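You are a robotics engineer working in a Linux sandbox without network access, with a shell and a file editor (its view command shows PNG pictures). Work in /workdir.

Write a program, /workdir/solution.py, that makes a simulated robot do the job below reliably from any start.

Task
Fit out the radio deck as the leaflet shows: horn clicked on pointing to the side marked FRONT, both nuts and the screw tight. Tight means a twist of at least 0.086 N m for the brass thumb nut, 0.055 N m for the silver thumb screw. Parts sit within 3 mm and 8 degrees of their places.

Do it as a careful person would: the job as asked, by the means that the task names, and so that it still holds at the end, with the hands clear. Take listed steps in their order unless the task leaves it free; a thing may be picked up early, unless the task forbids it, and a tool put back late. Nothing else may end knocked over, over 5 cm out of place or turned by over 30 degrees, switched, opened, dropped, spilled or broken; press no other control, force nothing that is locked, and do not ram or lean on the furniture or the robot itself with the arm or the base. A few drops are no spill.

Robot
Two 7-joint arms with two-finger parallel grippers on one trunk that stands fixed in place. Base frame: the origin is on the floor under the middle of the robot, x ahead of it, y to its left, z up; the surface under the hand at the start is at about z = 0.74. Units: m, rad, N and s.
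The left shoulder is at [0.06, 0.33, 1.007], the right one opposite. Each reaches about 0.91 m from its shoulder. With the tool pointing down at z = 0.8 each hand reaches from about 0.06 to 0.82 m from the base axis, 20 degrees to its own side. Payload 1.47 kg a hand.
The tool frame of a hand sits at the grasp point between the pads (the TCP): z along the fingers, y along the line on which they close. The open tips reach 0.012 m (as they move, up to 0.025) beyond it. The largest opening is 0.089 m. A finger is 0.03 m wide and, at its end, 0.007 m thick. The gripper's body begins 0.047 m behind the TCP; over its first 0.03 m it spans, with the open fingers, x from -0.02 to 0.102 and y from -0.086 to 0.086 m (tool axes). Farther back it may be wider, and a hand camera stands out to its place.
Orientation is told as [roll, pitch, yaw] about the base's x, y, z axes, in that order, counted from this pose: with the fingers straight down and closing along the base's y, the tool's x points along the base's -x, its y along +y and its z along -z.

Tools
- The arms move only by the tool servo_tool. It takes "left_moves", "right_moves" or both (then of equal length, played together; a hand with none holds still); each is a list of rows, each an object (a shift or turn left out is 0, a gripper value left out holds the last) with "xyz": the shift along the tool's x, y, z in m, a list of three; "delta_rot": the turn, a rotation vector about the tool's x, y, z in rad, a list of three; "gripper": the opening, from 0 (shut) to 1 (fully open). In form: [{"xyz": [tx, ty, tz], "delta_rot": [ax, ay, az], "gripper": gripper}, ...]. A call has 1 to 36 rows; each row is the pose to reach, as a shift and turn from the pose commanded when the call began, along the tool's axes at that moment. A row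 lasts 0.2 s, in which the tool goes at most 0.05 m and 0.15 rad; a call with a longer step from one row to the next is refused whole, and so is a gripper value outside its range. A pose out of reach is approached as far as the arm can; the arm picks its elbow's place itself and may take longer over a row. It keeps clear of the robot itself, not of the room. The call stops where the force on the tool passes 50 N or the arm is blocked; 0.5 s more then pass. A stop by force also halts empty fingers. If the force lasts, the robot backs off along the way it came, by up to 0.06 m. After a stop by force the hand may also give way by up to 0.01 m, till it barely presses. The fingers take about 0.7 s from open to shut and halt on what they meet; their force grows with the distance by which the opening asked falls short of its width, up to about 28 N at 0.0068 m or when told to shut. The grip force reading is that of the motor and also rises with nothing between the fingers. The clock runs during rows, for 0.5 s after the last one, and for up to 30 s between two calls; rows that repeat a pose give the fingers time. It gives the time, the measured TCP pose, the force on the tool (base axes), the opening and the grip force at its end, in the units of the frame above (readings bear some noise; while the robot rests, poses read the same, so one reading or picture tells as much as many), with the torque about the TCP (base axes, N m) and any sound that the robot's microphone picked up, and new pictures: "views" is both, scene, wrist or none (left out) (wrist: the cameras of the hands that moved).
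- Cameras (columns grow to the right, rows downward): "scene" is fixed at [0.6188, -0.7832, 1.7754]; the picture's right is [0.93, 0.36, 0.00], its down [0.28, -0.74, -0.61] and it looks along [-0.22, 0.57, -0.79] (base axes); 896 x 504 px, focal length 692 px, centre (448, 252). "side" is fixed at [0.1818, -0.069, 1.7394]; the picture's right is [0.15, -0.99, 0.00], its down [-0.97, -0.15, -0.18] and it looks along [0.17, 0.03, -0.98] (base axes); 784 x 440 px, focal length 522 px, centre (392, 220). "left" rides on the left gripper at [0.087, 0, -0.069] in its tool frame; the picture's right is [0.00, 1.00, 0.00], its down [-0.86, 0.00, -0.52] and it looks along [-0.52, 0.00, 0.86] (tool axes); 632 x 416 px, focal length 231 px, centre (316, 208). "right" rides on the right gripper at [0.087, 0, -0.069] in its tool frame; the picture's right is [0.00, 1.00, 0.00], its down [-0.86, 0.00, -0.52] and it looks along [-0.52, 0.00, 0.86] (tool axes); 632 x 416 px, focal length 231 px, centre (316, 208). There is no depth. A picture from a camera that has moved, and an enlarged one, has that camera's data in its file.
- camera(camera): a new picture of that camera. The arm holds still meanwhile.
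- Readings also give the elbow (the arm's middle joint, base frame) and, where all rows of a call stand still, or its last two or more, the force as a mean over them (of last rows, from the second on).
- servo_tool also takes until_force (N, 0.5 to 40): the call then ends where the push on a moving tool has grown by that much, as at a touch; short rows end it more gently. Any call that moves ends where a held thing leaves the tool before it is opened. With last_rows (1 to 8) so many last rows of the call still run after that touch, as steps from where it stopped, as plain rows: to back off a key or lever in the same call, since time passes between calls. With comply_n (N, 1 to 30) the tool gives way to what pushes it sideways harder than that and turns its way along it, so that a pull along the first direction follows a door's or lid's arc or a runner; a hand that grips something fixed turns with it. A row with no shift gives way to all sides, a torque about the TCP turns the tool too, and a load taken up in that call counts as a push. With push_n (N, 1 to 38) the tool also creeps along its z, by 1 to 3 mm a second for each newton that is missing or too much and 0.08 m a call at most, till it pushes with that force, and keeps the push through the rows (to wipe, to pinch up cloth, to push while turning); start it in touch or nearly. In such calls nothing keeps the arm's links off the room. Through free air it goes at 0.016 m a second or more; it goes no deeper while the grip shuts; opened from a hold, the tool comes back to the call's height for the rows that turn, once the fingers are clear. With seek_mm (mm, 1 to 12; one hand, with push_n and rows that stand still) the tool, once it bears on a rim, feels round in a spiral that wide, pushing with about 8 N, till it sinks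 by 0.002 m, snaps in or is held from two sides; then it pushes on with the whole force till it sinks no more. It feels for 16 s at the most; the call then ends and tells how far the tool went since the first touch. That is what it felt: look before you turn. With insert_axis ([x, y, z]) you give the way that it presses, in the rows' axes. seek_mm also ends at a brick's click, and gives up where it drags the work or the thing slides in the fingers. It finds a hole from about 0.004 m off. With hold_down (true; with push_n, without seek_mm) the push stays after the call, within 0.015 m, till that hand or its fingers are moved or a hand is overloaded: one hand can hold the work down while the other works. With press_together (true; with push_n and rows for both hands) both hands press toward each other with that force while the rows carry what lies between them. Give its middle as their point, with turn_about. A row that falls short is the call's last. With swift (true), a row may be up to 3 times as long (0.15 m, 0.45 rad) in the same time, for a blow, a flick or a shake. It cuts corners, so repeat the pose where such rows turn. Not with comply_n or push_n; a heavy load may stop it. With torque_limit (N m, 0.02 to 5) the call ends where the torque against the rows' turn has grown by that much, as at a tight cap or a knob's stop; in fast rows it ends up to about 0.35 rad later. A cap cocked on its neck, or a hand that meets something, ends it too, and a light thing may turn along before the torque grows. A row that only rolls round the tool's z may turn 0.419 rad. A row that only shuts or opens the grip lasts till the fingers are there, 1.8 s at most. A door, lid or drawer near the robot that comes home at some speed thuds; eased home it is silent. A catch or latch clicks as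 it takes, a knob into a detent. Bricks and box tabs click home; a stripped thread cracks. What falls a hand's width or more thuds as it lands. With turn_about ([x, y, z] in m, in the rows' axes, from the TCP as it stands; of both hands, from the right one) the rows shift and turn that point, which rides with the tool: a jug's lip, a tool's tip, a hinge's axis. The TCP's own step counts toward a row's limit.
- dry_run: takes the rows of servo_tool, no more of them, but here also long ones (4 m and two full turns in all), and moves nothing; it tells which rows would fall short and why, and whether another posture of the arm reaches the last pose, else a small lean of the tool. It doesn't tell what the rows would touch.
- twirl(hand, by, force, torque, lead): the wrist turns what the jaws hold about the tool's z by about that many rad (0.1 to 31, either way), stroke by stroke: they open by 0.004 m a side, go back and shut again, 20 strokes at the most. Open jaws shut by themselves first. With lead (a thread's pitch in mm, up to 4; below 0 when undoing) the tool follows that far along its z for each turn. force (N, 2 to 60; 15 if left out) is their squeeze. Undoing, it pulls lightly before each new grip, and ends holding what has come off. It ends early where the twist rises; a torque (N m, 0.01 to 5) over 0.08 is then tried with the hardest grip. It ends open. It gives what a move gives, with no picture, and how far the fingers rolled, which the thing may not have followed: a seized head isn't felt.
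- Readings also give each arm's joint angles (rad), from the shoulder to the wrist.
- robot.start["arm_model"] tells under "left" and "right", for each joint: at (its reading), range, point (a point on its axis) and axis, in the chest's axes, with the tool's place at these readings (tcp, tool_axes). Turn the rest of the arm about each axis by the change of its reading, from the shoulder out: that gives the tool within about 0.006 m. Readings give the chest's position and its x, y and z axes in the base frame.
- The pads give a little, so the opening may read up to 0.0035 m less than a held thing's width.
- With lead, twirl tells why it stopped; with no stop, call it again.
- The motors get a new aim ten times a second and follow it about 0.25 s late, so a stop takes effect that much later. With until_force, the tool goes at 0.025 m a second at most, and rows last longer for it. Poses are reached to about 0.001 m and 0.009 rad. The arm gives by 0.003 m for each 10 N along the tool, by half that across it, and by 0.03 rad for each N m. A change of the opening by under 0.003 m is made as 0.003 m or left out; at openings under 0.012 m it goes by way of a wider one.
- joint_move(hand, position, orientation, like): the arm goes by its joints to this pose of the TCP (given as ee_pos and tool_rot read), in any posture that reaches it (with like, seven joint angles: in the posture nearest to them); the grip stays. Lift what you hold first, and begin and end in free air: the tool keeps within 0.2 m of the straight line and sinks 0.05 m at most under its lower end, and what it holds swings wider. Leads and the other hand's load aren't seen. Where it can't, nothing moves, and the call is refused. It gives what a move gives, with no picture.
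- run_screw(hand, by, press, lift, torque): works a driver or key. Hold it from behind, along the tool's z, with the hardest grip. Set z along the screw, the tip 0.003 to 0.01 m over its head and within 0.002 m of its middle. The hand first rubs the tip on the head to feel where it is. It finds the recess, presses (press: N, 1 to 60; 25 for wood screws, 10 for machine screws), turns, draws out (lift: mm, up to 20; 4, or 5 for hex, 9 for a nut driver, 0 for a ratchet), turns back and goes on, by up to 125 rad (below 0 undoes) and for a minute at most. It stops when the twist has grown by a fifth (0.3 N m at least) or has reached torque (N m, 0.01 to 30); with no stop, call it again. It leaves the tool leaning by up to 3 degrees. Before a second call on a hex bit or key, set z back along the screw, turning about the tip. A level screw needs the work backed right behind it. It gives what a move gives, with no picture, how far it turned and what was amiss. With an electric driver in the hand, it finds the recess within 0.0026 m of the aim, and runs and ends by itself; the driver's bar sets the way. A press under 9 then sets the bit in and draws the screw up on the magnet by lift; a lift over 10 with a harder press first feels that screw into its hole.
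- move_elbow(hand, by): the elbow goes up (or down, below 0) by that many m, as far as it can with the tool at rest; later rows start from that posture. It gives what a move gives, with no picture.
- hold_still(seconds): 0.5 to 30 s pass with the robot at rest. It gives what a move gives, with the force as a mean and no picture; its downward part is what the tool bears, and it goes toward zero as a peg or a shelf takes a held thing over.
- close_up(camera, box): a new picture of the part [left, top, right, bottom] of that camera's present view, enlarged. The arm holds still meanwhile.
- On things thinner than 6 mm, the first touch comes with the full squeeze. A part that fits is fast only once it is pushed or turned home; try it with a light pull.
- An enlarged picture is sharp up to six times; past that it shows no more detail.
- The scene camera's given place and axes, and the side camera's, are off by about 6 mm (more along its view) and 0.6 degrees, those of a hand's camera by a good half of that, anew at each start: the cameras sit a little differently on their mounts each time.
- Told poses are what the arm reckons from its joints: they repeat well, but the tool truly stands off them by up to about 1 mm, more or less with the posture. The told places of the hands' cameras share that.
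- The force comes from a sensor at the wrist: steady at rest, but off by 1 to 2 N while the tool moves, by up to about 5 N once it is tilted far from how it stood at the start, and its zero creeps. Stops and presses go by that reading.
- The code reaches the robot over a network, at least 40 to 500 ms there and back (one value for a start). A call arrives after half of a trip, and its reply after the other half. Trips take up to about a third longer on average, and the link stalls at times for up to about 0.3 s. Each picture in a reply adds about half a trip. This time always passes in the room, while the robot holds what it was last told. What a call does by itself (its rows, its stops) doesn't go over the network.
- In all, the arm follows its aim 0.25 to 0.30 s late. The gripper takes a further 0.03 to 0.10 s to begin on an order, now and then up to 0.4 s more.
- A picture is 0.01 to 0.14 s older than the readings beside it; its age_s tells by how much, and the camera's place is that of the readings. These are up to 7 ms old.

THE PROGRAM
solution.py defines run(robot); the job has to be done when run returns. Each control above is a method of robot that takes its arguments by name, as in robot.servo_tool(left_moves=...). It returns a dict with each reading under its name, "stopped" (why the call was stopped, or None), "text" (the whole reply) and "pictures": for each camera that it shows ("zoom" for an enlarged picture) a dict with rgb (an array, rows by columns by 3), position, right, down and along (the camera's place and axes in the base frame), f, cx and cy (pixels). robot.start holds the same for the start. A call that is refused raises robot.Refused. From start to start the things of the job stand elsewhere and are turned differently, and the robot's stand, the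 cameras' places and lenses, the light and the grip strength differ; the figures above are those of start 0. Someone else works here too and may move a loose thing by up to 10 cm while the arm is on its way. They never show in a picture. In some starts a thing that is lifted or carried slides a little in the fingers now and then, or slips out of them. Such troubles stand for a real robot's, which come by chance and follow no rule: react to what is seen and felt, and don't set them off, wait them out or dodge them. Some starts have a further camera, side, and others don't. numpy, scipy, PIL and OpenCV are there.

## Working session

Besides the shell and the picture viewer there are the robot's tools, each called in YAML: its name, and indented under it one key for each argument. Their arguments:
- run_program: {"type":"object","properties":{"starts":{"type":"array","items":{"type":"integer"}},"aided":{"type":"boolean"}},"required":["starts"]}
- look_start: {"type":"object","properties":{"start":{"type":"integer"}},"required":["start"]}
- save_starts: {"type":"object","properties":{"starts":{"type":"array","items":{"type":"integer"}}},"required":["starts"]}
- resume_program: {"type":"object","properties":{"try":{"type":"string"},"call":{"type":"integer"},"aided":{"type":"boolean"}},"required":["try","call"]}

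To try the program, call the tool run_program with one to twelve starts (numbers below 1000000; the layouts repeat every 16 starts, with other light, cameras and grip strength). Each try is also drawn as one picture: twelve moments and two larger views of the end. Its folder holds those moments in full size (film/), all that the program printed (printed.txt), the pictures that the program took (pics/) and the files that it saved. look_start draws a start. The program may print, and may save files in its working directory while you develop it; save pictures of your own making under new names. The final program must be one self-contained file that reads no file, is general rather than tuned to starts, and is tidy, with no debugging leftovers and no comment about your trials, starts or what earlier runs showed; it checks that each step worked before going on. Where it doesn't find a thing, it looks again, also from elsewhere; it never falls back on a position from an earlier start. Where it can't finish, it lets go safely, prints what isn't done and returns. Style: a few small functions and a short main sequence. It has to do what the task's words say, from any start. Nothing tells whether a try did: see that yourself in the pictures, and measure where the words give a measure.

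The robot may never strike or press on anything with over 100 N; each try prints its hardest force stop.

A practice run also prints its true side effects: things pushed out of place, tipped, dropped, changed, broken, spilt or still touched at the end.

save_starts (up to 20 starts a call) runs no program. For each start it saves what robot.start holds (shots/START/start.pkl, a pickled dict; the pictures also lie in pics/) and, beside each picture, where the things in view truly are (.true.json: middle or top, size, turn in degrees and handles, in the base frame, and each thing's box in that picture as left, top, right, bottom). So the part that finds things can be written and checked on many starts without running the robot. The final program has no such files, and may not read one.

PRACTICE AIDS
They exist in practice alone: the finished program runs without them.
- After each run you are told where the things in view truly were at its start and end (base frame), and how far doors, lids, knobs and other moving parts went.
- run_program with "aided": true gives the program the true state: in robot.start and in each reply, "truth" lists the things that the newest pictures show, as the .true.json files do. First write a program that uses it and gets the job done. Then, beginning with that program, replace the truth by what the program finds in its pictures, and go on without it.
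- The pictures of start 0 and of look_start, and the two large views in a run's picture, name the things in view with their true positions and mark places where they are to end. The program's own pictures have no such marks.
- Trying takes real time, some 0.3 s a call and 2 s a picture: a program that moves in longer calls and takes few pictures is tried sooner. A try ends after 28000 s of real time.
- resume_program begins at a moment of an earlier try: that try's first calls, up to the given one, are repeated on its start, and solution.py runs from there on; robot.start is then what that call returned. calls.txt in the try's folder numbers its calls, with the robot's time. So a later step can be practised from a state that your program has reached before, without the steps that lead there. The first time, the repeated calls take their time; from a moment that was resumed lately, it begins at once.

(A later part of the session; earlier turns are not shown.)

```bash
cd /workdir && cat src/e_hand.py src/f_plan.py
```

```text
# ---------------------------------------------------------------- one arm with its gripper and camera

FULL_OPENING = 0.0887
GIVE = 0.0005  # m for each N of push
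DOWN = pose(turn=(0, np.pi, 0))
UPPER_ARM, FOREARM, WRIST_OFFSET, WRIST_TO_TCP = 0.2977, 0.3511, 0.076, 0.247


class Trouble(Exception):
    """A step did not work; the message says what was seen or felt."""


class Hand:
    """Its poses are in the world, which is the deck's frame once the deck is found; base is the robot's pose there."""

    def __init__(self, robot, side):
        self.robot, self.side, self.reply = robot, side, robot.start
        self.sign = 1 if side == "left" else -1
        self.base, self.fix, self.drift = np.eye(4), np.eye(4), np.zeros(3)
        self.root = np.add(robot.start["chest position"], robot.start["arm_model"][side]["point"][0])
        self.tool = self.read_pose()
        picture = Picture(robot.start["pictures"][side])
        self.lens = picture.f, picture.centre, picture.size
        self.mount = inv(self.tool) @ picture.told
        self.parked, self.gripped = False, 0

    def read(self, name):
        return np.array(self.reply[f"{self.side}_{name}"], float)

    def read_pose(self):
        turn = Rotation.from_euler("xyz", self.read("tool_rot")).as_rotvec()
        return self.base @ pose(self.read("ee_pos") + self.drift, turn) @ DOWN

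    @property
    def width(self):
        return float(self.read("grip_width"))

    @property
    def shoulder(self):
        return apply(self.base, self.root)

    def anchor(self, deck):
        """Moves the world's origin to where this hand's camera saw the deck."""
        self.base, self.tool = inv(deck) @ self.base, inv(deck) @ self.tool

    def posture(self, at, axis):
        """With the elbow up: the span from shoulder to wrist, the wrist's bend, and where its roll is zero."""
        top = at - WRIST_TO_TCP * axis - self.shoulder
        forearm = unit(top)
        for _ in range(4):
            zero = unit(forearm - dot(forearm, axis)[..., None] * axis)
            wrist = top - WRIST_OFFSET * zero
            span, out = norm(wrist), unit(wrist)
            cosine = (FOREARM ** 2 + span ** 2 - UPPER_ARM ** 2) / (2 * FOREARM * span)
            droop = 0.22 + np.arccos(np.clip(cosine, -1, 1))[..., None]
            forearm = np.cos(droop) * out - np.sin(droop) * unit(UP - out[..., 2:] * out)
        return span, angle(forearm, axis), zero

    def roll(self, T):
        zero = self.posture(T[..., :3, 3], T[..., :3, 2])[2]
        return np.arctan2(dot(T[..., :3, 1], zero), dot(T[..., :3, 0], zero))

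    def rolled(self, at, axis, roll):
        """The tool pose at a place, pointing along axis, with the last joint at about that angle."""
        zero = self.posture(at, axis)[2]
        x = np.cos(roll) * zero - np.sin(roll) * np.cross(axis, zero)
        T = pose(at)
        T[:3, :3] = np.c_[x, np.cross(axis, x), axis]
        return T

    def present_roll(self):
        joint = self.sign * self.read("joint angles")[6]
        return joint + wrap(self.roll(self.tool) - joint)

    def strain(self, T):
        """How awkward tool poses are for this arm; infinite where they are out of reach."""
        span, bend, _ = self.posture(T[..., :3, 3], T[..., :3, 2])
        roll = abs(self.roll(T))
        across = -self.sign * apply(inv(self.base), T[..., :3, 3] - WRIST_TO_TCP * T[..., :3, 2])[..., 1]
        beyond = np.maximum(0, [40 * (span - 0.615), 4 * (0.28 - span), 2 * (roll - 2.3), 2 * (0.8 - bend),
                                2 * (bend - 2.0), 3 * across]).sum(0)
        within = (0.2 < span) & (span < 0.641) & (0.5 < bend) & (bend < 2.5) & (roll < 2.8) & (across < 0.25)
        return np.where(within, 0.5 * span + 0.02 * roll + beyond, np.inf)

    def call(self, control, **arguments):
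        """Any control other than rows that moves this arm."""
        self.reply = getattr(self.robot, control)(hand=self.side, **arguments)
        self.tool = self.read_pose()
        return self.reply

    def is_at(self, T):
        told = self.read_pose()
        return norm(T[:3, 3] - told[:3, 3]) < 3.5 * MM and norm(turn_of(inv(T) @ told)) < 0.03

    def raise_elbow(self):
        """The elbow wanders sideways on long moves; it goes back up once it leans over."""
        out = unit(self.tool[:3, 3] - WRIST_TO_TCP * self.tool[:3, 2] - self.shoulder)
        elbow = apply(self.base, self.read("elbow")) - self.shoulder
        if abs(elbow @ unit(np.cross(out, UP))) > 0.07:
            self.call("move_elbow", by=0.3)

    def follow(self, poses, opening=None, **options):
        """Goes through tool poses, one to a row. Tells whether it got through without a stop."""
        while poses:
            poses = between(self.tool, poses[0], 0.04)[:-1] + poses
            steps = [inv(self.tool) @ T for T in poses[:36]]
            rows = [{"xyz": T[:3, 3].tolist(), "delta_rot": turn_of(T).tolist()} for T in steps]
            if opening is not None:
                rows[0]["gripper"] = float(min(1, opening / FULL_OPENING))
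            self.reply = self.robot.servo_tool(**{f"{self.side}_moves": rows}, **options)
            aim, poses = poses[len(steps) - 1], poses[36:]
            there = self.is_at(aim) and not self.reply["stopped"] and "push_n" not in options
            self.tool = aim if there else self.read_pose()
            if self.width < self.gripped - 3 * MM:
                self.gripped = 0
                raise Trouble("it slipped in the fingers")
            if self.reply["stopped"]:
                return False
        return True

    def leg(self, goal):
        """Poses from here straight to goal, with the last joint kept within its range and the wrist kept bent."""
        a, first, last = self.tool, self.present_roll(), self.roll(goal)
        shift, lean = goal[:3, 3] - a[:3, 3], goal[:3, 2] - a[:3, 2]
        t = np.linspace(0, 1, int(max(norm(shift) / 0.02, abs(last - first) / 0.09, norm(lean) / 0.05)) + 2)[:, None]
        places, inward = a[:3, 3] + t * shift, unit((self.shoulder - goal[:3, 3]) * (1, 1, 0))
        for bow in (0, 0.2, 0.4, 0.6):
            axes = unit(a[:3, 2] + t * lean + 4 * t * (1 - t) * bow * inward)
            bends = self.posture(places, axes)[1]
            if bends.min() > min(0.6, bends[0], bends[-1]) - 0.05:
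                break
        return [self.rolled(*each) for each in zip(places, axes, first + t[:, 0] * (last - first))]

    def jump(self, goal):
        """Goes to a pose by the joints, into the usual posture."""
        T = inv(self.base) @ goal @ inv(DOWN)
        self.call("joint_move", position=(T[:3, 3] - self.drift).tolist(),
                  orientation=Rotation.from_matrix(T[:3, :3]).as_euler("xyz").tolist(),
                  like=[0.5, 0.2, 0.1, 2.2, 0, 0.9, float(self.sign * self.roll(goal))])

    def straight(self, goal, step=0.02, **options):
        return self.follow(between(self.tool, goal, step), **options)

    def press(self, force, rows=10, **feel):
        """Pushes straight down with a force, then takes the strain off the arm again."""
        if self.follow([self.tool] * rows, push_n=force, insert_axis=(-self.tool[2, :3]).tolist(), **feel):
            text = self.reply["text"]
            self.follow([raised(self.tool, GIVE * force)] * 2)
            self.tool = self.read_pose()
            return text
        return self.reply["text"]

    def twist(self, by, opening, **options):
        """Sets the fingers, then turns the last joint alone."""
        turns = np.linspace(0, by, int(abs(by) / 0.2) + 2)
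        return self.follow([self.tool @ flat(0, 0, 0, a) for a in turns], opening, **options)

    def grip(self, opening):
        self.follow([self.tool] * 3, opening=opening)

    def picture(self, point=None, radius=None):
        """The camera's whole view, or a close-up of a ball round a point. It also tells the tool's exact pose."""
        if point is None:
            data = self.robot.camera(camera=self.side)["pictures"][self.side]
        else:
            f, centre, size = self.lens
            local = apply(inv(self.tool @ self.mount @ self.fix), point)
            depth = max(local[2], 0.03)
            half = size / 2 * np.clip(2 * f * radius * norm(local) / depth ** 2 / size[1], 1 / 6, 1)
            middle = np.clip(f * local[:2] / depth + centre, half, size - half)
            box = np.r_[middle - half, middle + half].round().astype(int).tolist()
            data = self.robot.close_up(camera=self.side, box=box)["pictures"]["zoom"]
        picture = Picture(data, self.base)
        self.tool = picture.told @ inv(self.mount)
        self.drift = apply(inv(self.base), self.tool[:3, 3]) - self.read("ee_pos")
        picture.camera = picture.told @ self.fix
        picture.screens = [(FINGER, self.tool @ T, 0.8 * MM) for T in finger_poses(self.width)]
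        return picture


# ---------------------------------------------------------------- the parts, and how to take them where they belong

TABLE = -10 * MM
LEANS = np.radians(np.add.outer([0, 90, 180, -90], [0, 15, 35, 45, 55, 75]).ravel())
PAD_SPOTS = np.array([(0, 7), (0, 5), (0, 3.2), (9, 5), (-9, 5), (9, 3.2), (-9, 3.2), (11, 3.8), (-11, 3.8),
                      (12.5, 5), (-12.5, 5)]) * MM
YAWS = np.radians(np.arange(0, 360, 15))
ROOM_TO_TAKE, ROOM_TO_LEAVE = 10 * MM, 4.5 * MM


def grasps_of(pinches):
    """Tool poses in a part's frame, with their widths and how loosely they hold.

    A pinch is the yaw of the line on which the fingers close (None: the part's z), the width and the point taken.
    """
    poses, widths, costs = [], [], []
    for yaw, width, point in pinches:
        frame = pose(np.array(point) * MM, (np.pi / 2, 0, 0) if yaw is None else (0, 0, yaw - np.pi / 2))
        for flip in (0, np.pi):
            for lean in LEANS:
                T = frame @ pose(turn=(0, np.pi + lean, 0)) @ flat(0, 0, 0, flip)
                for aside, deep in PAD_SPOTS:
                    poses.append(T @ pose((aside, 0, deep - tip_reach(width * MM))))
                    widths.append(width * MM)
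                    costs.append(60 * (0.007 - deep) + 40 * abs(aside))
    return np.array(poses), np.array(widths), np.array(costs)


class Part:
    """ups are the directions of its own frame that can point up while it lies still, the usual one first.

    It is put into its seat by the first of its pinches; the others only serve to move it.
    x is its place on the deck. levels are its heights (mm): where it begins to go in, where it is surely in,
    where it is let go, and where it ends. It comes down aside of x where something stands close by.
    """

    def __init__(self, name, shape, ups, pinches, x, levels, yaws=(0,), aside=0):
        self.name, self.shape, self.yaws, self.lead_in = name, shape, yaws, np.array([aside, 0, 7]) * MM
        self.entry, self.inside, self.level, self.home = np.array(levels) * MM
        self.seat = pose((x * MM, 0, self.level))
        self.middle = (shape.points.min(0) + shape.points.max(0)) / 2
        self.radius = norm(shape.points - self.middle).max()
        self.rests = [self.resting(pose(turn=swing(up, UP))) for up in ups]
        self.grasps, self.widths, self.looseness = grasps_of(pinches)
        self.seating = np.arange(len(self.grasps)) < len(self.grasps) / len(pinches)
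        self.round = len(yaws) > 2
        self.pose, self.grasp, self.held, self.misses = None, None, None, []
        self.seated, self.done = False, False

    def resting(self, T):
        """The pose turned as T, with its middle over the origin and its lowest point at z = 0."""
        return pose((*-apply(T, self.middle)[:2], -apply(T, self.shape.points)[:, 2].min())) @ T

    def twins(self, T):
        """The poses that look the same as T. Of a round part on its side, those with x level."""
        if self.round and abs(T[2, 2]) < 0.7:
            return [T @ flat(0, 0, 0, np.arctan2(-T[2, 0], T[2, 1]))]
        return [T @ flat(0, 0, 0, yaw) for yaw in self.yaws]

    def like(self, T, other):
        """The pose that looks the same as T and is turned the least from the other."""
        if self.round:
            return T @ flat(0, 0, 0, yaw_of(inv(T) @ other))
        return min(self.twins(T), key=lambda twin: norm(turn_of(inv(twin) @ other)))

    def offset(self, T, other):
        """How far apart, and how far turned from each other, two poses of the part are."""
        return norm(apply(T, self.middle) - apply(other, self.middle)), norm(turn_of(inv(self.like(T, other)) @ other))

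    @property
    def place(self):
        return apply(self.pose, self.middle)


def make_parts():
    across = np.pi / 2
    servo = Part("servo", servo_shape(), [UP, Y, -Y], [(across, 19.7, (0, 0, 30)), (0, 54.7, (0, 0, 24))],
                 -48, (45.5, 19.2, 15.7, 15.7))
    clamp = Part("clamp", clamp_shape(), [UP], [(across, 30, (x, 0, 4.2)) for x in (0, -28, 28)],
                 -48, (57.2, 47.2, 44.2, 44.2), (0, np.pi))
    nuts = [Part(name, nut_shape(), [UP, Y], [(0, 14.2, (0, 0, 6.3))], x, (57.2, 54.9, 53.9, 49.2), YAWS)
            for name, x in (("first nut", -13), ("second nut", -83))]
    horn = Part("horn", horn_shape(), [UP, -UP, X, -X], [(0, 14.1, (0, 0, 6.2)), (across, 35.9, (0, -10.9, 6.2))],
                -58, (60.8, 59.2, 57.5, 56.3))
    screw = Part("screw", screw_shape(), [UP, Y, -UP], [(0, 12.6, (0, 0, 15)), (None, 18.9, (0, 0, 9.6))],
                 -58, (64, 62, 61, 56.1), YAWS)
    pack = Part("pack", pack_shape(), [UP, -UP, Y, -Y, X, -X], [(across, 46.7, (0, 0, 20)), (None, 24.5, (0, 0, 12.2))],
                42.6, (30.5, 20.5, 17.7, 17.7), aside=6)
    return [servo, clamp, *nuts, horn, screw, pack]


def lattice(x0, x1, y0, y1, z0, z1, spacing=9.0):
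    """Points on the faces of a box (mm)."""
    ticks = [np.linspace(a, b, int((b - a) / spacing) + 2) for a, b in ((x0, x1), (y0, y1), (z0, z1))]
    points = grid(*ticks)
    return points[((points == points.min(0)) | (points == points.max(0))).any(1)] * MM


def finger_points(opening):
    """The outlines of the fingers' plates and spines, in the tool's frame."""
    plate = np.vstack([rounded(15.6, 0, 38), np.c_[np.arange(-10.5, 11, 3), np.zeros(8)],
                       [(x, y) for x in (-15.6, 15.6) for y in range(6, 36, 4)]])
    spine = np.array([(x, y) for x in (-8.2, -2.7, 2.7, 8.2) for y in (6, 14, 25, 40)])
    points = np.vstack([np.c_[outline, np.full(len(outline), z)]
                        for outline, z in ((plate, 0.2), (plate, 3.8), (plate, 7.3), (spine, 11), (spine, 14))]) * MM
    return np.vstack([apply(T, points) for T in finger_poses(opening)])


def body_points(opening):
    """The gripper's links, its body and camera, and the wrist, in the tool's frame."""
    links = opening / MM / 2 + 42
    camera = apply(pose((0.087, 0, -0.069), (0, -0.547, 0)), lattice(-13, 13, -14, 14, -26, 1))
    return np.vstack([lattice(-19, 19, -links + 20, links - 20, -30, -22), lattice(-20, 20, -links, links, -80, -47, 13),
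                      lattice(-58, 38, -45, 45, -140, -90, 16), lattice(-48, 48, -48, 48, -290, -150, 24), camera])


class Relief:
    """The heights of what stands on the table, on a grid of 1 mm, for a hand to keep clear of."""
    HALF = np.array([480, 380])

    def __init__(self, parts):
        x, y = np.indices(2 * self.HALF + 1) * MM - self.HALF[:, None, None] * MM
        leaflet, neighbours = np.clip((y - 0.122) * 1.45, 0, 0.28), 0.07 * (x < -0.355)
        self.exact = TABLE + np.maximum(leaflet, neighbours)
        for shape, T in [(BOARD, np.eye(4)), (DECK, np.eye(4))] + [(p.shape, p.pose) for p in parts if p.pose is not None]:
            self.draw(shape, T)
        self.near, self.wide = (ndimage.maximum_filter(self.exact, size) for size in (3, 17))
        self.low = ndimage.minimum_filter(self.exact, 5)

    def cells(self, points):
        cells = np.clip(np.rint(points[..., :2] / MM).astype(int) + self.HALF, 0, 2 * self.HALF)
        return cells[..., 0], cells[..., 1]

    def draw(self, shape, T):
        i, j = self.cells(apply(T, shape.points))
        i, j = np.mgrid[i.min():i.max() + 1, j.min():j.max() + 1].reshape(2, -1)
        ground = np.c_[(np.c_[i, j] - self.HALF) * MM, np.full(len(i), TABLE)]
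        depth = shape.depth(apply(inv(T), ground + UP), apply(inv(T), ground))
        self.exact[i, j] = np.maximum(self.exact[i, j], TABLE + depth)

    def gap(self, heights, poses, points):
        """For each pose, how far the lowest of the points that ride with it is above the heights."""
        placed = points @ np.swapaxes(poses[..., :3, :3], -1, -2) + poses[..., None, :3, 3]
        return (placed[..., 2] - heights[self.cells(placed)]).min(-1)


def grasp_costs(hands, relief, part, T, room, seated=False, cramped=np.inf):
    """For each hand and grasp, the cost of holding the part that way at pose T; infinite where it can't be done."""
    tools = T @ part.grasps
    lean, skew = angle(tools[:, :3, 2], -UP), abs(tools[:, 2, 1])
    costs = np.array([hand.strain(tools) + hand.strain(raised(tools, 0.04)) for hand in hands]) / 2
    costs += part.looseness + 1.5 * lean + 2 * skew + [[0.1 * hand.parked] for hand in hands]
    for miss in part.misses:
        costs += 1.5 * (abs(tools - miss)[:, :3] < (0.3, 0.3, 0.3, 0.02)).all((1, 2))
    costs[:, (lean > 1.1) | (skew > 0.45)] = np.inf
    if seated:
        costs[:, (tools[:, 2, 0] < -0.3) | ~part.seating] = np.inf
    if seated and "nut" in part.name:
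        costs[:, (lean > 0.01) | (norm(part.grasps[:, :2, 3]) > 1 * MM)] = np.inf
    for width in np.unique(part.widths):
        some = np.flatnonzero(np.isfinite(costs).any(0) & (part.widths == width))
        fingers = np.vstack([finger_points(width), finger_points(width + room)])
        tips = relief.gap(relief.near, tools[some], fingers)
        body = relief.gap(relief.wide, tools[some], body_points(width + room))
        tight = 200 * np.maximum(0, 1.3 * MM - tips) + 30 * np.maximum(0, 0.025 - body)
        tight += np.where(tips > 0.4 * MM, 0, cramped)
        costs[:, some] += np.where((tips > -1.2 * MM) & (body > 6 * MM), tight, np.inf)
    return costs


def free_spots(relief, radius, count=4):
    """Places on the board with room round them, well apart from one another."""
    clear = ndimage.distance_transform_edt(abs(relief.exact) < 0.5 * MM) * MM
    clear = np.minimum(clear, radius + 0.03) - 0.05 * norm(np.indices(clear.shape).T - relief.HALF).T * MM
    spots = []
    for _ in range(count):
        cell = np.array(np.unravel_index(clear.argmax(), clear.shape))
        spots.append((cell - relief.HALF) * MM)
        clear[max(0, cell[0] - 70):cell[0] + 70, max(0, cell[1] - 70):cell[1] + 70] = -1
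    return spots


def stops_for(part, relief, rests):
    """Poses in which the part could be set down on the board."""
    stops = [flat(*spot, 0, yaw) @ rest for spot in free_spots(relief, part.radius) for rest in rests for yaw in YAWS[::2]]
    return [T for T in stops if relief.gap(relief.wide, T, part.shape.points) > -0.5 * MM]


def plan(hands, relief, part):
    """The hand, the grasp and the pose to set the part down in: its seat, or a stop on the way to a better grasp.

    Also tells whether it is the seat. None where no hand has a clear way to take the part.
    """
    def costs_at(poses, room, **options):
        return np.array([grasp_costs(hands, relief, part, T, room, **options) for T in poses])
    twins, seats = part.twins(part.pose), part.twins(part.seat)
    here, ahead, stops = costs_at(twins, ROOM_TO_TAKE, cramped=6), costs_at(seats, ROOM_TO_LEAVE, seated=True), []
    if (here.min(0) + ahead).min() > 6:
        stops = stops_for(part, relief, part.rests[1:] if part.name == "screw" else part.rests)
        there, best = costs_at(stops, ROOM_TO_TAKE), ahead.min(0)
        for _ in range(2):
            via = there + (there + best).min((1, 2))[:, None, None] + 1
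            best = np.minimum(best, via.min(0))
        ahead = np.concatenate([ahead, via])
    total = here.min(0) + ahead
    if not np.isfinite(total.min()):
        return None
    goal, hand, grasp = np.unravel_index(total.argmin(), total.shape)
    part.pose = twins[here[:, hand, grasp].argmin()]
    return hands[hand], grasp, (seats + stops)[goal], goal < len(seats)


def rough_plan(hands, relief, part):
    """The hand, an upright pose round any piece of the part, the opening, and the shift that leads into the open."""
    points = apply(part.pose, part.shape.points)
    ground, options = points[:, 2].min(), []
    for yaw, share in product(YAWS, (0, 0.3, 0.6, 1)):
        frame = flat(*part.place[:2], ground + 2.5 * MM + tip_reach(0.018), yaw) @ DOWN
        x, y, _ = apply(inv(frame), points).T
        for aside in share * np.array([x.min() - 0.008, x.max() + 0.008]):
            y_between = y[abs(x - aside) < 0.017]
            opening = np.clip(np.ptp(y_between) + 6 * MM, 0.015, FULL_OPENING)
            T = frame @ pose((aside, (y_between.min() + y_between.max()) / 2, 0))
            outline = np.vstack([finger_points(opening), finger_points(opening - 8 * MM), body_points(opening)])
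            if opening < FULL_OPENING and relief.gap(relief.near, T, outline) > 0.4 * MM:
                options += [(hand.strain(T) + share + 10 * opening, hand, T, opening) for hand in hands]
    cost, hand, T, opening = min(options, key=lambda option: option[0], default=[np.inf] * 4)
    if np.isinf(cost):
        part.pose = None
        raise Trouble("no hand has a clear way to take it")
    clear = ndimage.distance_transform_edt(relief.exact < ground + 2 * MM).clip(0, 30)

    def room(way):
        return sum(clear[relief.cells(points + t * way)].min() for t in (0.2, 0.5, 1)) - 200 * way[1]
    return hand, T, opening, max(circle(0, 0, 0.025, 1 * MM, 24), key=room)
```

```bash
cd /workdir && cat src/g_move.py src/h_see.py src/i_find.py
```

```text
# ---------------------------------------------------------------- moving about

class Job:
    def __init__(self, robot):
        self.hands = [Hand(robot, side) for side in ("left", "right")]
        self.hand, self.parts, self.looks = self.hands[0], make_parts(), []

    def relief(self, without=None):
        return Relief([part for part in self.parts if part is not without])

    def screen(self, picture, without=None):
        """Tells a picture which known things may stand in front of what is looked for."""
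        known = [(DECK, np.eye(4))] * (without is not DECK)
        known += [(part.shape, part.pose) for part in self.parts if part.pose is not None and part is not without]
        picture.screens = picture.screens[:2] + [(shape, T, -0.2 * MM) for shape, T in known]
        return picture


def glide(hand, way, opening=None):
    """Through free air, by way of some poses."""
    way = [hand.tool, *way]
    if not hand.follow([T for a, b in zip(way, way[1:]) for T in between(a, b, 0.03)], opening):
        raise Trouble(f"the {hand.side} arm was stopped: {hand.reply['stopped']}")


def travel(hand, goal, relief=None, cargo=np.zeros((0, 3)), margin=0.03, opening=None):
    """Goes up, across and down to goal, with the hand and the cargo's points a margin above everything."""
    poses = np.array(hand.leg(goal))
    lifts = np.zeros(len(poses))
    if relief is not None:
        points = np.vstack([finger_points(opening or hand.width), finger_points(hand.width), cargo,
                            body_points(max(hand.width, opening or 0))])
        lifts = ndimage.maximum_filter1d(np.maximum(0, margin - relief.gap(relief.wide, poses, points)), 5)
    way = [raised(T, lift) for T, lift in zip(poses, lifts)]
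    glide(hand, way[:1] * 2)
    for first in range(0, len(way), 24):
        glide(hand, way[first:first + 24], opening)
        hand.raise_elbow()
    if not hand.is_at(way[-1]):
        glide(hand, way[-1:])
    if not hand.is_at(way[-1]):
        glide(hand, [raised(hand.tool, 0.08)])
        hand.jump(raised(way[-1], 0.09))
        glide(hand, way[-1:], opening)
    if not hand.is_at(way[-1]):
        raise Trouble(f"the {hand.side} arm does not reach")
    glide(hand, [goal])


def park(hand, relief=None):
    if not hand.parked:
        aside = hand.shoulder + hand.base[:3, :3] @ (0.27, 0.17 * hand.sign, 0.02)
        travel(hand, hand.rolled(aside, -UP, -0.5 * hand.sign), relief, margin=0.08)
        hand.parked = True


def bring_out(job, hand, relief=None):
    """Makes room for a hand to work."""
    park(job.hands[hand is job.hands[0]], relief)
    job.hand, hand.parked = hand, False


def overlook(hand, spot, height, ahead, lean=0.3):
    """The tool pose that has the camera straight above a spot, with the fingers on the side opposite to ahead."""
    out = unit(np.array([*ahead[:2], 0]))
    T = pose(turn=lean * np.cross(out, UP)) @ flat(0, 0, 0, np.arctan2(-out[1], -out[0])) @ DOWN
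    return pose(spot + height * UP - apply(T, hand.mount[:3, 3])) @ T


# ---------------------------------------------------------------- finding the deck

def board_in(picture, level):
    """The pose of the green board in a picture, up to a half turn; None unless it is all there."""
    red, green, blue = cv2.GaussianBlur(picture.smooth, (0, 0), 1).transpose(2, 0, 1)
    mask = ((green > 1.12 * red + 3) & (green > blue + 2)).astype(np.uint8)
    mask = cv2.morphologyEx(mask, cv2.MORPH_OPEN, np.ones((3, 3)))
    for outline in cv2.findContours(cv2.dilate(mask, np.ones((9, 9))), cv2.RETR_EXTERNAL, cv2.CHAIN_APPROX_NONE)[0]:
        within = cv2.drawContours(np.zeros_like(mask), [outline], 0, 1, -1) & mask
        points = picture.at_height(np.argwhere(within)[:, ::-1].astype(float), level)
        centre, size, turn = cv2.minAreaRect(points[:, :2].astype(np.float32))
        if abs(max(size) - 0.595) < 0.035 and abs(min(size) - 0.215) < 0.025:
            return flat(*centre, level, np.radians(turn + 90 * (size[0] < size[1])))
    return None


def find_deck(job):
    """Looks down from high above until the board is in view, and anchors both hands to the deck on it."""
    hand = job.hands[0]
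    bring_out(job, hand)
    for x, y in ((0.5, 0.02), (0.62, 0.1), (0.42, -0.08), (0.5, 0.25), (0.55, -0.15)):
        travel(hand, overlook(hand, np.array([x, y, 0.75]), 0.44, X, 0.45), opening=FULL_OPENING)
        fit_fingers(hand)
        board = board_in(hand.picture(), 0.74 - TABLE)
        if board is not None:
            picture = hand.picture(board[:3, 3], 0.12)
            deck, found = max((fit_pose(DECK, picture, board @ flat(0, 0, 0, yaw), (0.01, 0.01, 0.002, 0.002, 0.002, 0.03),
                                        (15, 6)) for yaw in (0, np.pi)), key=lambda fit: fit[1].mean())
            if found.mean() > 0.5:
                for each in job.hands:
                    each.anchor(flat(*deck[:3, 3], yaw_of(deck)))
                return
    raise Trouble("the deck is nowhere to be seen")


def fit_fingers(hand):
    """Finds how the camera truly sits from where it sees the fingers. Returns the picture."""
    picture = hand.picture(hand.tool[:3, 3], 0.04)
    picture.screens, fingers = [], finger_poses(hand.width)
    x, found = fit_edges([(FINGER, picture)] * 2,
                         lambda x: [inv(hand.mount @ hand.fix @ pose(x[:3], x[3:])) @ T for T in fingers],
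                         [0.004] * 3 + [0.006] * 3, (9, 4, 2))
    if found.mean() > 0.6:
        hand.fix = hand.fix @ pose(x[:3], x[3:])
    return picture


def calibrate(job, hand):
    """Sees the servo's well from four sides, and fits the camera's seat and the deck's pose together."""
    relief, well = job.relief(), np.array([-0.048, 0, 0.04])
    bring_out(job, hand, relief)
    out = (well - hand.shoulder) * (1, 1, 0)
    at = well + 0.07 * UP - unit(out) * max(0, norm(out) - 0.66)
    pictures, close = [], []
    for roll in (-2.2, -0.75, 0.75, 2.2):
        travel(hand, hand.rolled(at, -UP, roll * hand.sign), relief, opening=0.06)
        if abs(roll) < 1:
            close.append(fit_fingers(hand))
        pictures.append(hand.picture(well, 0.05))
    views = [(DECK, picture) for picture in pictures] + [(FINGER, picture) for picture in close for _ in range(2)]
    fingers = finger_poses(hand.width) * len(close)

    def seen_at(x):
        fix, deck, slack = hand.fix @ pose(x[:3], x[3:6]), pose(x[6:9], x[9:12]), pose(x[12:15], x[15:])
        return [inv(p.told @ fix) @ deck for p in pictures] + [inv(hand.mount @ fix) @ slack @ T for T in fingers]
    spread = [0.002] * 3 + [0.006] * 3 + [0.006, 0.006, 0.003, 0.002, 0.002, 0.02] + [0.0006] * 3 + [0.002] * 3
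    x, found = fit_edges(views, seen_at, spread, (8, 4, 2))
    if found.mean() < 0.6:
        raise Trouble(f"the {hand.side} camera does not make out the deck")
    hand.fix, slack = hand.fix @ pose(x[:3], x[3:6]), pose(x[12:15], x[15:])
    hand.mount, hand.tool = inv(slack) @ hand.mount, hand.tool @ slack
    hand.anchor(pose(x[6:9], x[9:12]))


# ---------------------------------------------------------------- finding the parts

LOOKOUTS = [(0, (-0.165, -0.04), 0.36, Y), (1, (0.165, -0.04), 0.36, Y), (0, (-0.04, -0.07), 0.3, Y + X),
            (1, (0.04, -0.07), 0.3, Y - X), (0, (-0.24, -0.1), 0.27, Y - X), (1, (0.25, -0.1), 0.27, Y + X)]
FAIR_SHARE, GOOD_SHARE = 0.63, 0.8


def tint(rgb, colour):
    """How much (0 to 1) pixels are of a colour."""
    r, g, b = np.moveaxis(np.log(rgb + 10.0), -1, 0)
    ruddy, golden = r - g, g - b
    margin = {"grey": 0.2 - np.maximum(abs(ruddy), 0.8 * abs(golden)), "red": ruddy - 0.7, "blue": -0.3 - golden,
              "yellow": 0.7 * np.minimum(golden - np.maximum(0.5, 0.33 + 1.3 * ruddy), 0.4 + 2 * ruddy)}[colour]
    return np.clip(0.5 + 6 * margin, 0, 1)


def likeness(shape, picture, T):
    """How well (0 to 1) the worst of a shape's colours shows where it should. Glare counts as half."""
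    shares, eye = [], apply(inv(T), picture.camera[:3, 3])
    for colour, marks in shape.marks.items():
        points = apply(T, marks[shape.depth(eye, marks) == 0])
        uv = picture.project(points[~picture.screened(points)])
        if picture.inside(uv).sum() > 2:
            rgb = sample(picture.smooth, uv[None, picture.inside(uv)])
            shares.append(np.maximum(tint(rgb, colour), 0.5 * (rgb[..., :2].min(-1) > 230)).mean())
    return min(shares, default=0)


def stands_out(image, size):
    """What is left of an image when all patches wider than size are taken away."""
    return cv2.morphologyEx(image.astype(np.float32), cv2.MORPH_TOPHAT, np.ones((size, size)))


def paint(part, rgb):
    """How much each cell (1 mm) of a plan of the table has of the look that sets this part apart."""
    light = rgb.max(-1) / np.median(rgb.max(-1))
    if part.name == "servo":
        return stands_out(tint(rgb, "grey") * (light < 0.65), 58)
    if part.name == "screw":
        return stands_out(tint(rgb, "grey") * (light > 0.65), 21)
    if part.round:
        return stands_out(np.log((rgb[..., 1] + 6) / (rgb[..., 2] + 6)), 19) * tint(rgb, "yellow")
    return tint(rgb, next(iter(part.shape.marks)))


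def sightings(job, part, picture, on_deck, count=4):
    """The places where a picture shows a patch of the part's look and size, the likeliest first."""
    points = np.moveaxis(np.mgrid[-0.35:0.35:MM, -0.19:0.135:MM], 0, -1)
    points = np.dstack([points, np.full(points.shape[:2], part.middle[2])])
    uv, heed = picture.project(points), np.ones(picture.rgb.shape[:2], np.float32)
    for shape, T, _ in job.screen(picture, part).screens:
        outline = cv2.convexHull(picture.project(apply(T, shape.points)).astype(np.int32))
        cv2.fillConvexPoly(heed, outline, 0.3 * (on_deck and shape is DECK and part.name != "servo"))
    look = paint(part, sample(picture.smooth, uv)) * sample(cv2.erode(heed, np.ones((3, 3))), uv) * picture.inside(uv)
    score = cv2.GaussianBlur(look, (0, 0), 0.5 * part.radius / MM, borderType=cv2.BORDER_CONSTANT)
    peaks = (score == ndimage.maximum_filter(score, int(1.5 * part.radius / MM))) & (score > 0.06)
    return [np.average(points, (0, 1), look * (norm(points - peak) < 1.3 * part.radius) + 1e-9)
            for peak in points[peaks][np.argsort(-score[peaks])[:count]]]


def settled(part, T, picture, relief):
    """A fitted pose put right by the knowledge that the part lies on something."""
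    T = part.twins(T)[0]
    up = max((sign * rest[2, :3] for rest in part.rests for sign in (1, -1)), key=lambda up: up @ T[2, :3])
    if angle(up, T[2, :3]) < (0.14 if part.round else 0.05):
        T = turned(T, swing(T[:3, :3] @ up, UP), apply(T, part.middle))
    gap, ray = relief.gap(relief.low, T, part.shape.points), apply(T, part.middle) - picture.camera[:3, 3]
    return pose(-gap * ray / ray[2]) @ T if -15 * MM < gap < 4 * MM else T


def slid(part, picture, T, reach):
    """A pose shifted across the view, by up to reach, onto the picture's edges, and how well it lies there."""
    _, uv, normals = visible_edges(part.shape, picture, inv(picture.camera) @ T)
    if len(uv) < 30:
        return 0, T
    middle = apply(T, part.middle)
    shift, score = best_slide(picture, uv, normals, reach * picture.f / norm(middle - picture.camera[:3, 3]))
    T = pose(picture.at_height(picture.project(middle) + shift, middle[2]) - middle) @ T
    return score * (1 + likeness(part.shape, picture, T)), T


def tipped(part, picture, T):
    """Tips, turns and lifts a guess step by step while it lies better on the picture's edges."""
    reach = 0.001 + 0.1 * part.radius
    score, T = slid(part, picture, T, reach)
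    for _ in range(6):
        middle = apply(T, part.middle)
        ray = unit(middle - picture.camera[:3, 3])
        steps = [turned(T, sign * turn, middle) for sign in (1, -1) for turn in (0.13 * X, 0.13 * Y, 0.05 * UP)]
        steps += [pose(sign * 0.006 * ray) @ T for sign in (1, -1) if not part.round]
        better, step = max((slid(part, picture, step, reach) for step in steps), key=lambda pair: pair[0])
        if better < 1.01 * score:
            break
        score, T = better, step
    return T


def grounds(part, relief, place):
    """The planes that the part may lie on near a place: the level ones, and ramps up whatever step is there."""
    ticks = np.linspace(-0.9, 0.9, 21) * part.radius
    offsets = grid(ticks, ticks, [0])
    around = relief.exact[relief.cells(place + offsets)]
    around = np.minimum(around, np.median(around) + 0.01)
    levels = [pose(z * UP) for z in np.unique(np.round(np.percentile(around, [0, 50, 100]), 3))]
    tip = unit(np.cross((around - around.mean()) @ offsets, UP))
    return levels, [pose((around.min() + around.max()) / 2 * UP, steep * tip) for steep in (0.15, 0.3) if len(levels) > 1]


def guesses(part, picture, place, planes, rests, reach):
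    """The part laid down near a place in every way, each slid onto the picture's edges; the best few."""
    tried, best = [], []
    for plane, rest in product(planes, rests):
        for yaw in [0] if part.round and abs(rest[2, 2]) > 0.7 else np.radians(np.arange(0, 360, 8)):
            T = plane @ flat(0, 0, 0, yaw) @ rest
            middle = apply(T, part.middle)
            tried.append(slid(part, picture, pose(picture.at_height(picture.project(place), middle[2]) - middle) @ T, reach))
    for _, T in sorted(tried, key=lambda pair: -pair[0]):
        if len(best) < 5 and all(part.offset(T, other)[1] > 0.3 or abs(T - other)[2, 3] > 5 * MM for other in best):
            best.append(T)
    return best


def trials(part, picture, relief, place, reach):
    """Batches of guesses, from the likely to the unlikely."""
    if part.pose is not None:
        yield [slid(part, picture, part.pose, reach)[1]]
    levels, ramps = grounds(part, relief, place)
    usual = 2 if part.name == "screw" else 1
    for planes, rests in ((levels, part.rests[:usual]), (ramps, part.rests[:usual]), (levels, part.rests[usual:])):
        yield guesses(part, picture, place, planes, rests, reach)


def judge(part, picture, relief, guess, slack):
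    """Fits a guess. Gives what speaks for the outcome, the share of its edges that were found, and its pose."""
    T, found = fit_pose(part.shape, picture, guess, (0.005, 0.005, 0.004 * slack, 0.1 * slack, 0.1 * slack, 0.15), (3,))
    like, gap = likeness(part.shape, picture, T), relief.gap(relief.low, T, part.shape.points)
    expected = part.pose is not None and np.less(part.offset(T, part.pose), (0.005, 0.3)).all()
    odd = int(T[2, 2] < (-0.7 if part.name == "screw" else 0.7)) + int(relief.exact[relief.cells(T[:3, 3])] > 0.01)
    plausible = 1 - 0.06 * slack - 0.15 * odd - min(0.25, 30 * max(0, abs(gap) - 2 * MM))
    if found.mean() * (1 if expected else plausible) < FAIR_SHARE or len(found) < 40 or like < (0.05 if expected else 0.25):
        return 0, 0, None
    return (found.sum() - 0.7 * (~found).sum()) * (1 + like) * (plausible + 0.2 * expected), found.mean(), T


def recognise(job, part, hand, place):
    """Takes a close-up of a place and sets the part's pose from it, or to None where the part is not there."""
    relief, reach = job.relief(without=part), 0.004 + 0.4 * part.radius
    picture = job.screen(hand.picture(place, part.radius + reach), part)
    picture.screens.append((HOLDER, np.eye(4), 0))
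    best = 0, 0, None
    for batch in trials(part, picture, relief, place, reach):
        fits = [judge(part, picture, relief, T, 0.1) for T in batch]
        fits += [judge(part, picture, relief, tipped(part, picture, T), 1) for T in batch[:3]]
        best = max([best] + fits, key=lambda fit: fit[0])
        if best[1] > GOOD_SHARE:
            break
    if best[2] is not None and not part.round:
        flips = [best[2] @ pose(part.middle, np.pi * axis) @ pose(-part.middle) for axis in (X, Y, UP)]
        best = max([best] + [judge(part, picture, relief, T, 1) for T in flips], key=lambda fit: fit[0])
    part.pose = None if best[2] is None else settled(part, best[2], picture, relief)


def search(job, parts, near):
    """Looks for the parts from one lookout after another until all are found, from fresh and near ones first."""
    def effort(k):
        return job.looks.count(k) + 8 * norm(near[:2] - LOOKOUTS[k][1]) + (k > 1)
    for k in sorted(range(len(LOOKOUTS)), key=effort):
        if any(part.pose is None for part in parts):
            side, spot, height, ahead = LOOKOUTS[k]
            hand, spot, relief = job.hands[side], np.array([*spot, 0]), job.relief()
            job.looks.append(k)
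            bring_out(job, hand, relief)
            travel(hand, overlook(hand, spot, height, ahead), relief, margin=0.05, opening=FULL_OPENING)
            picture = hand.picture(spot, 0.52 * height)
            for part in sorted(parts, key=lambda part: -part.radius):
                for place in sightings(job, part, picture, job.looks.count(k) > 1) if part.pose is None else []:
                    recognise(job, part, hand, place)
                    if part.pose is not None:
                        break
```

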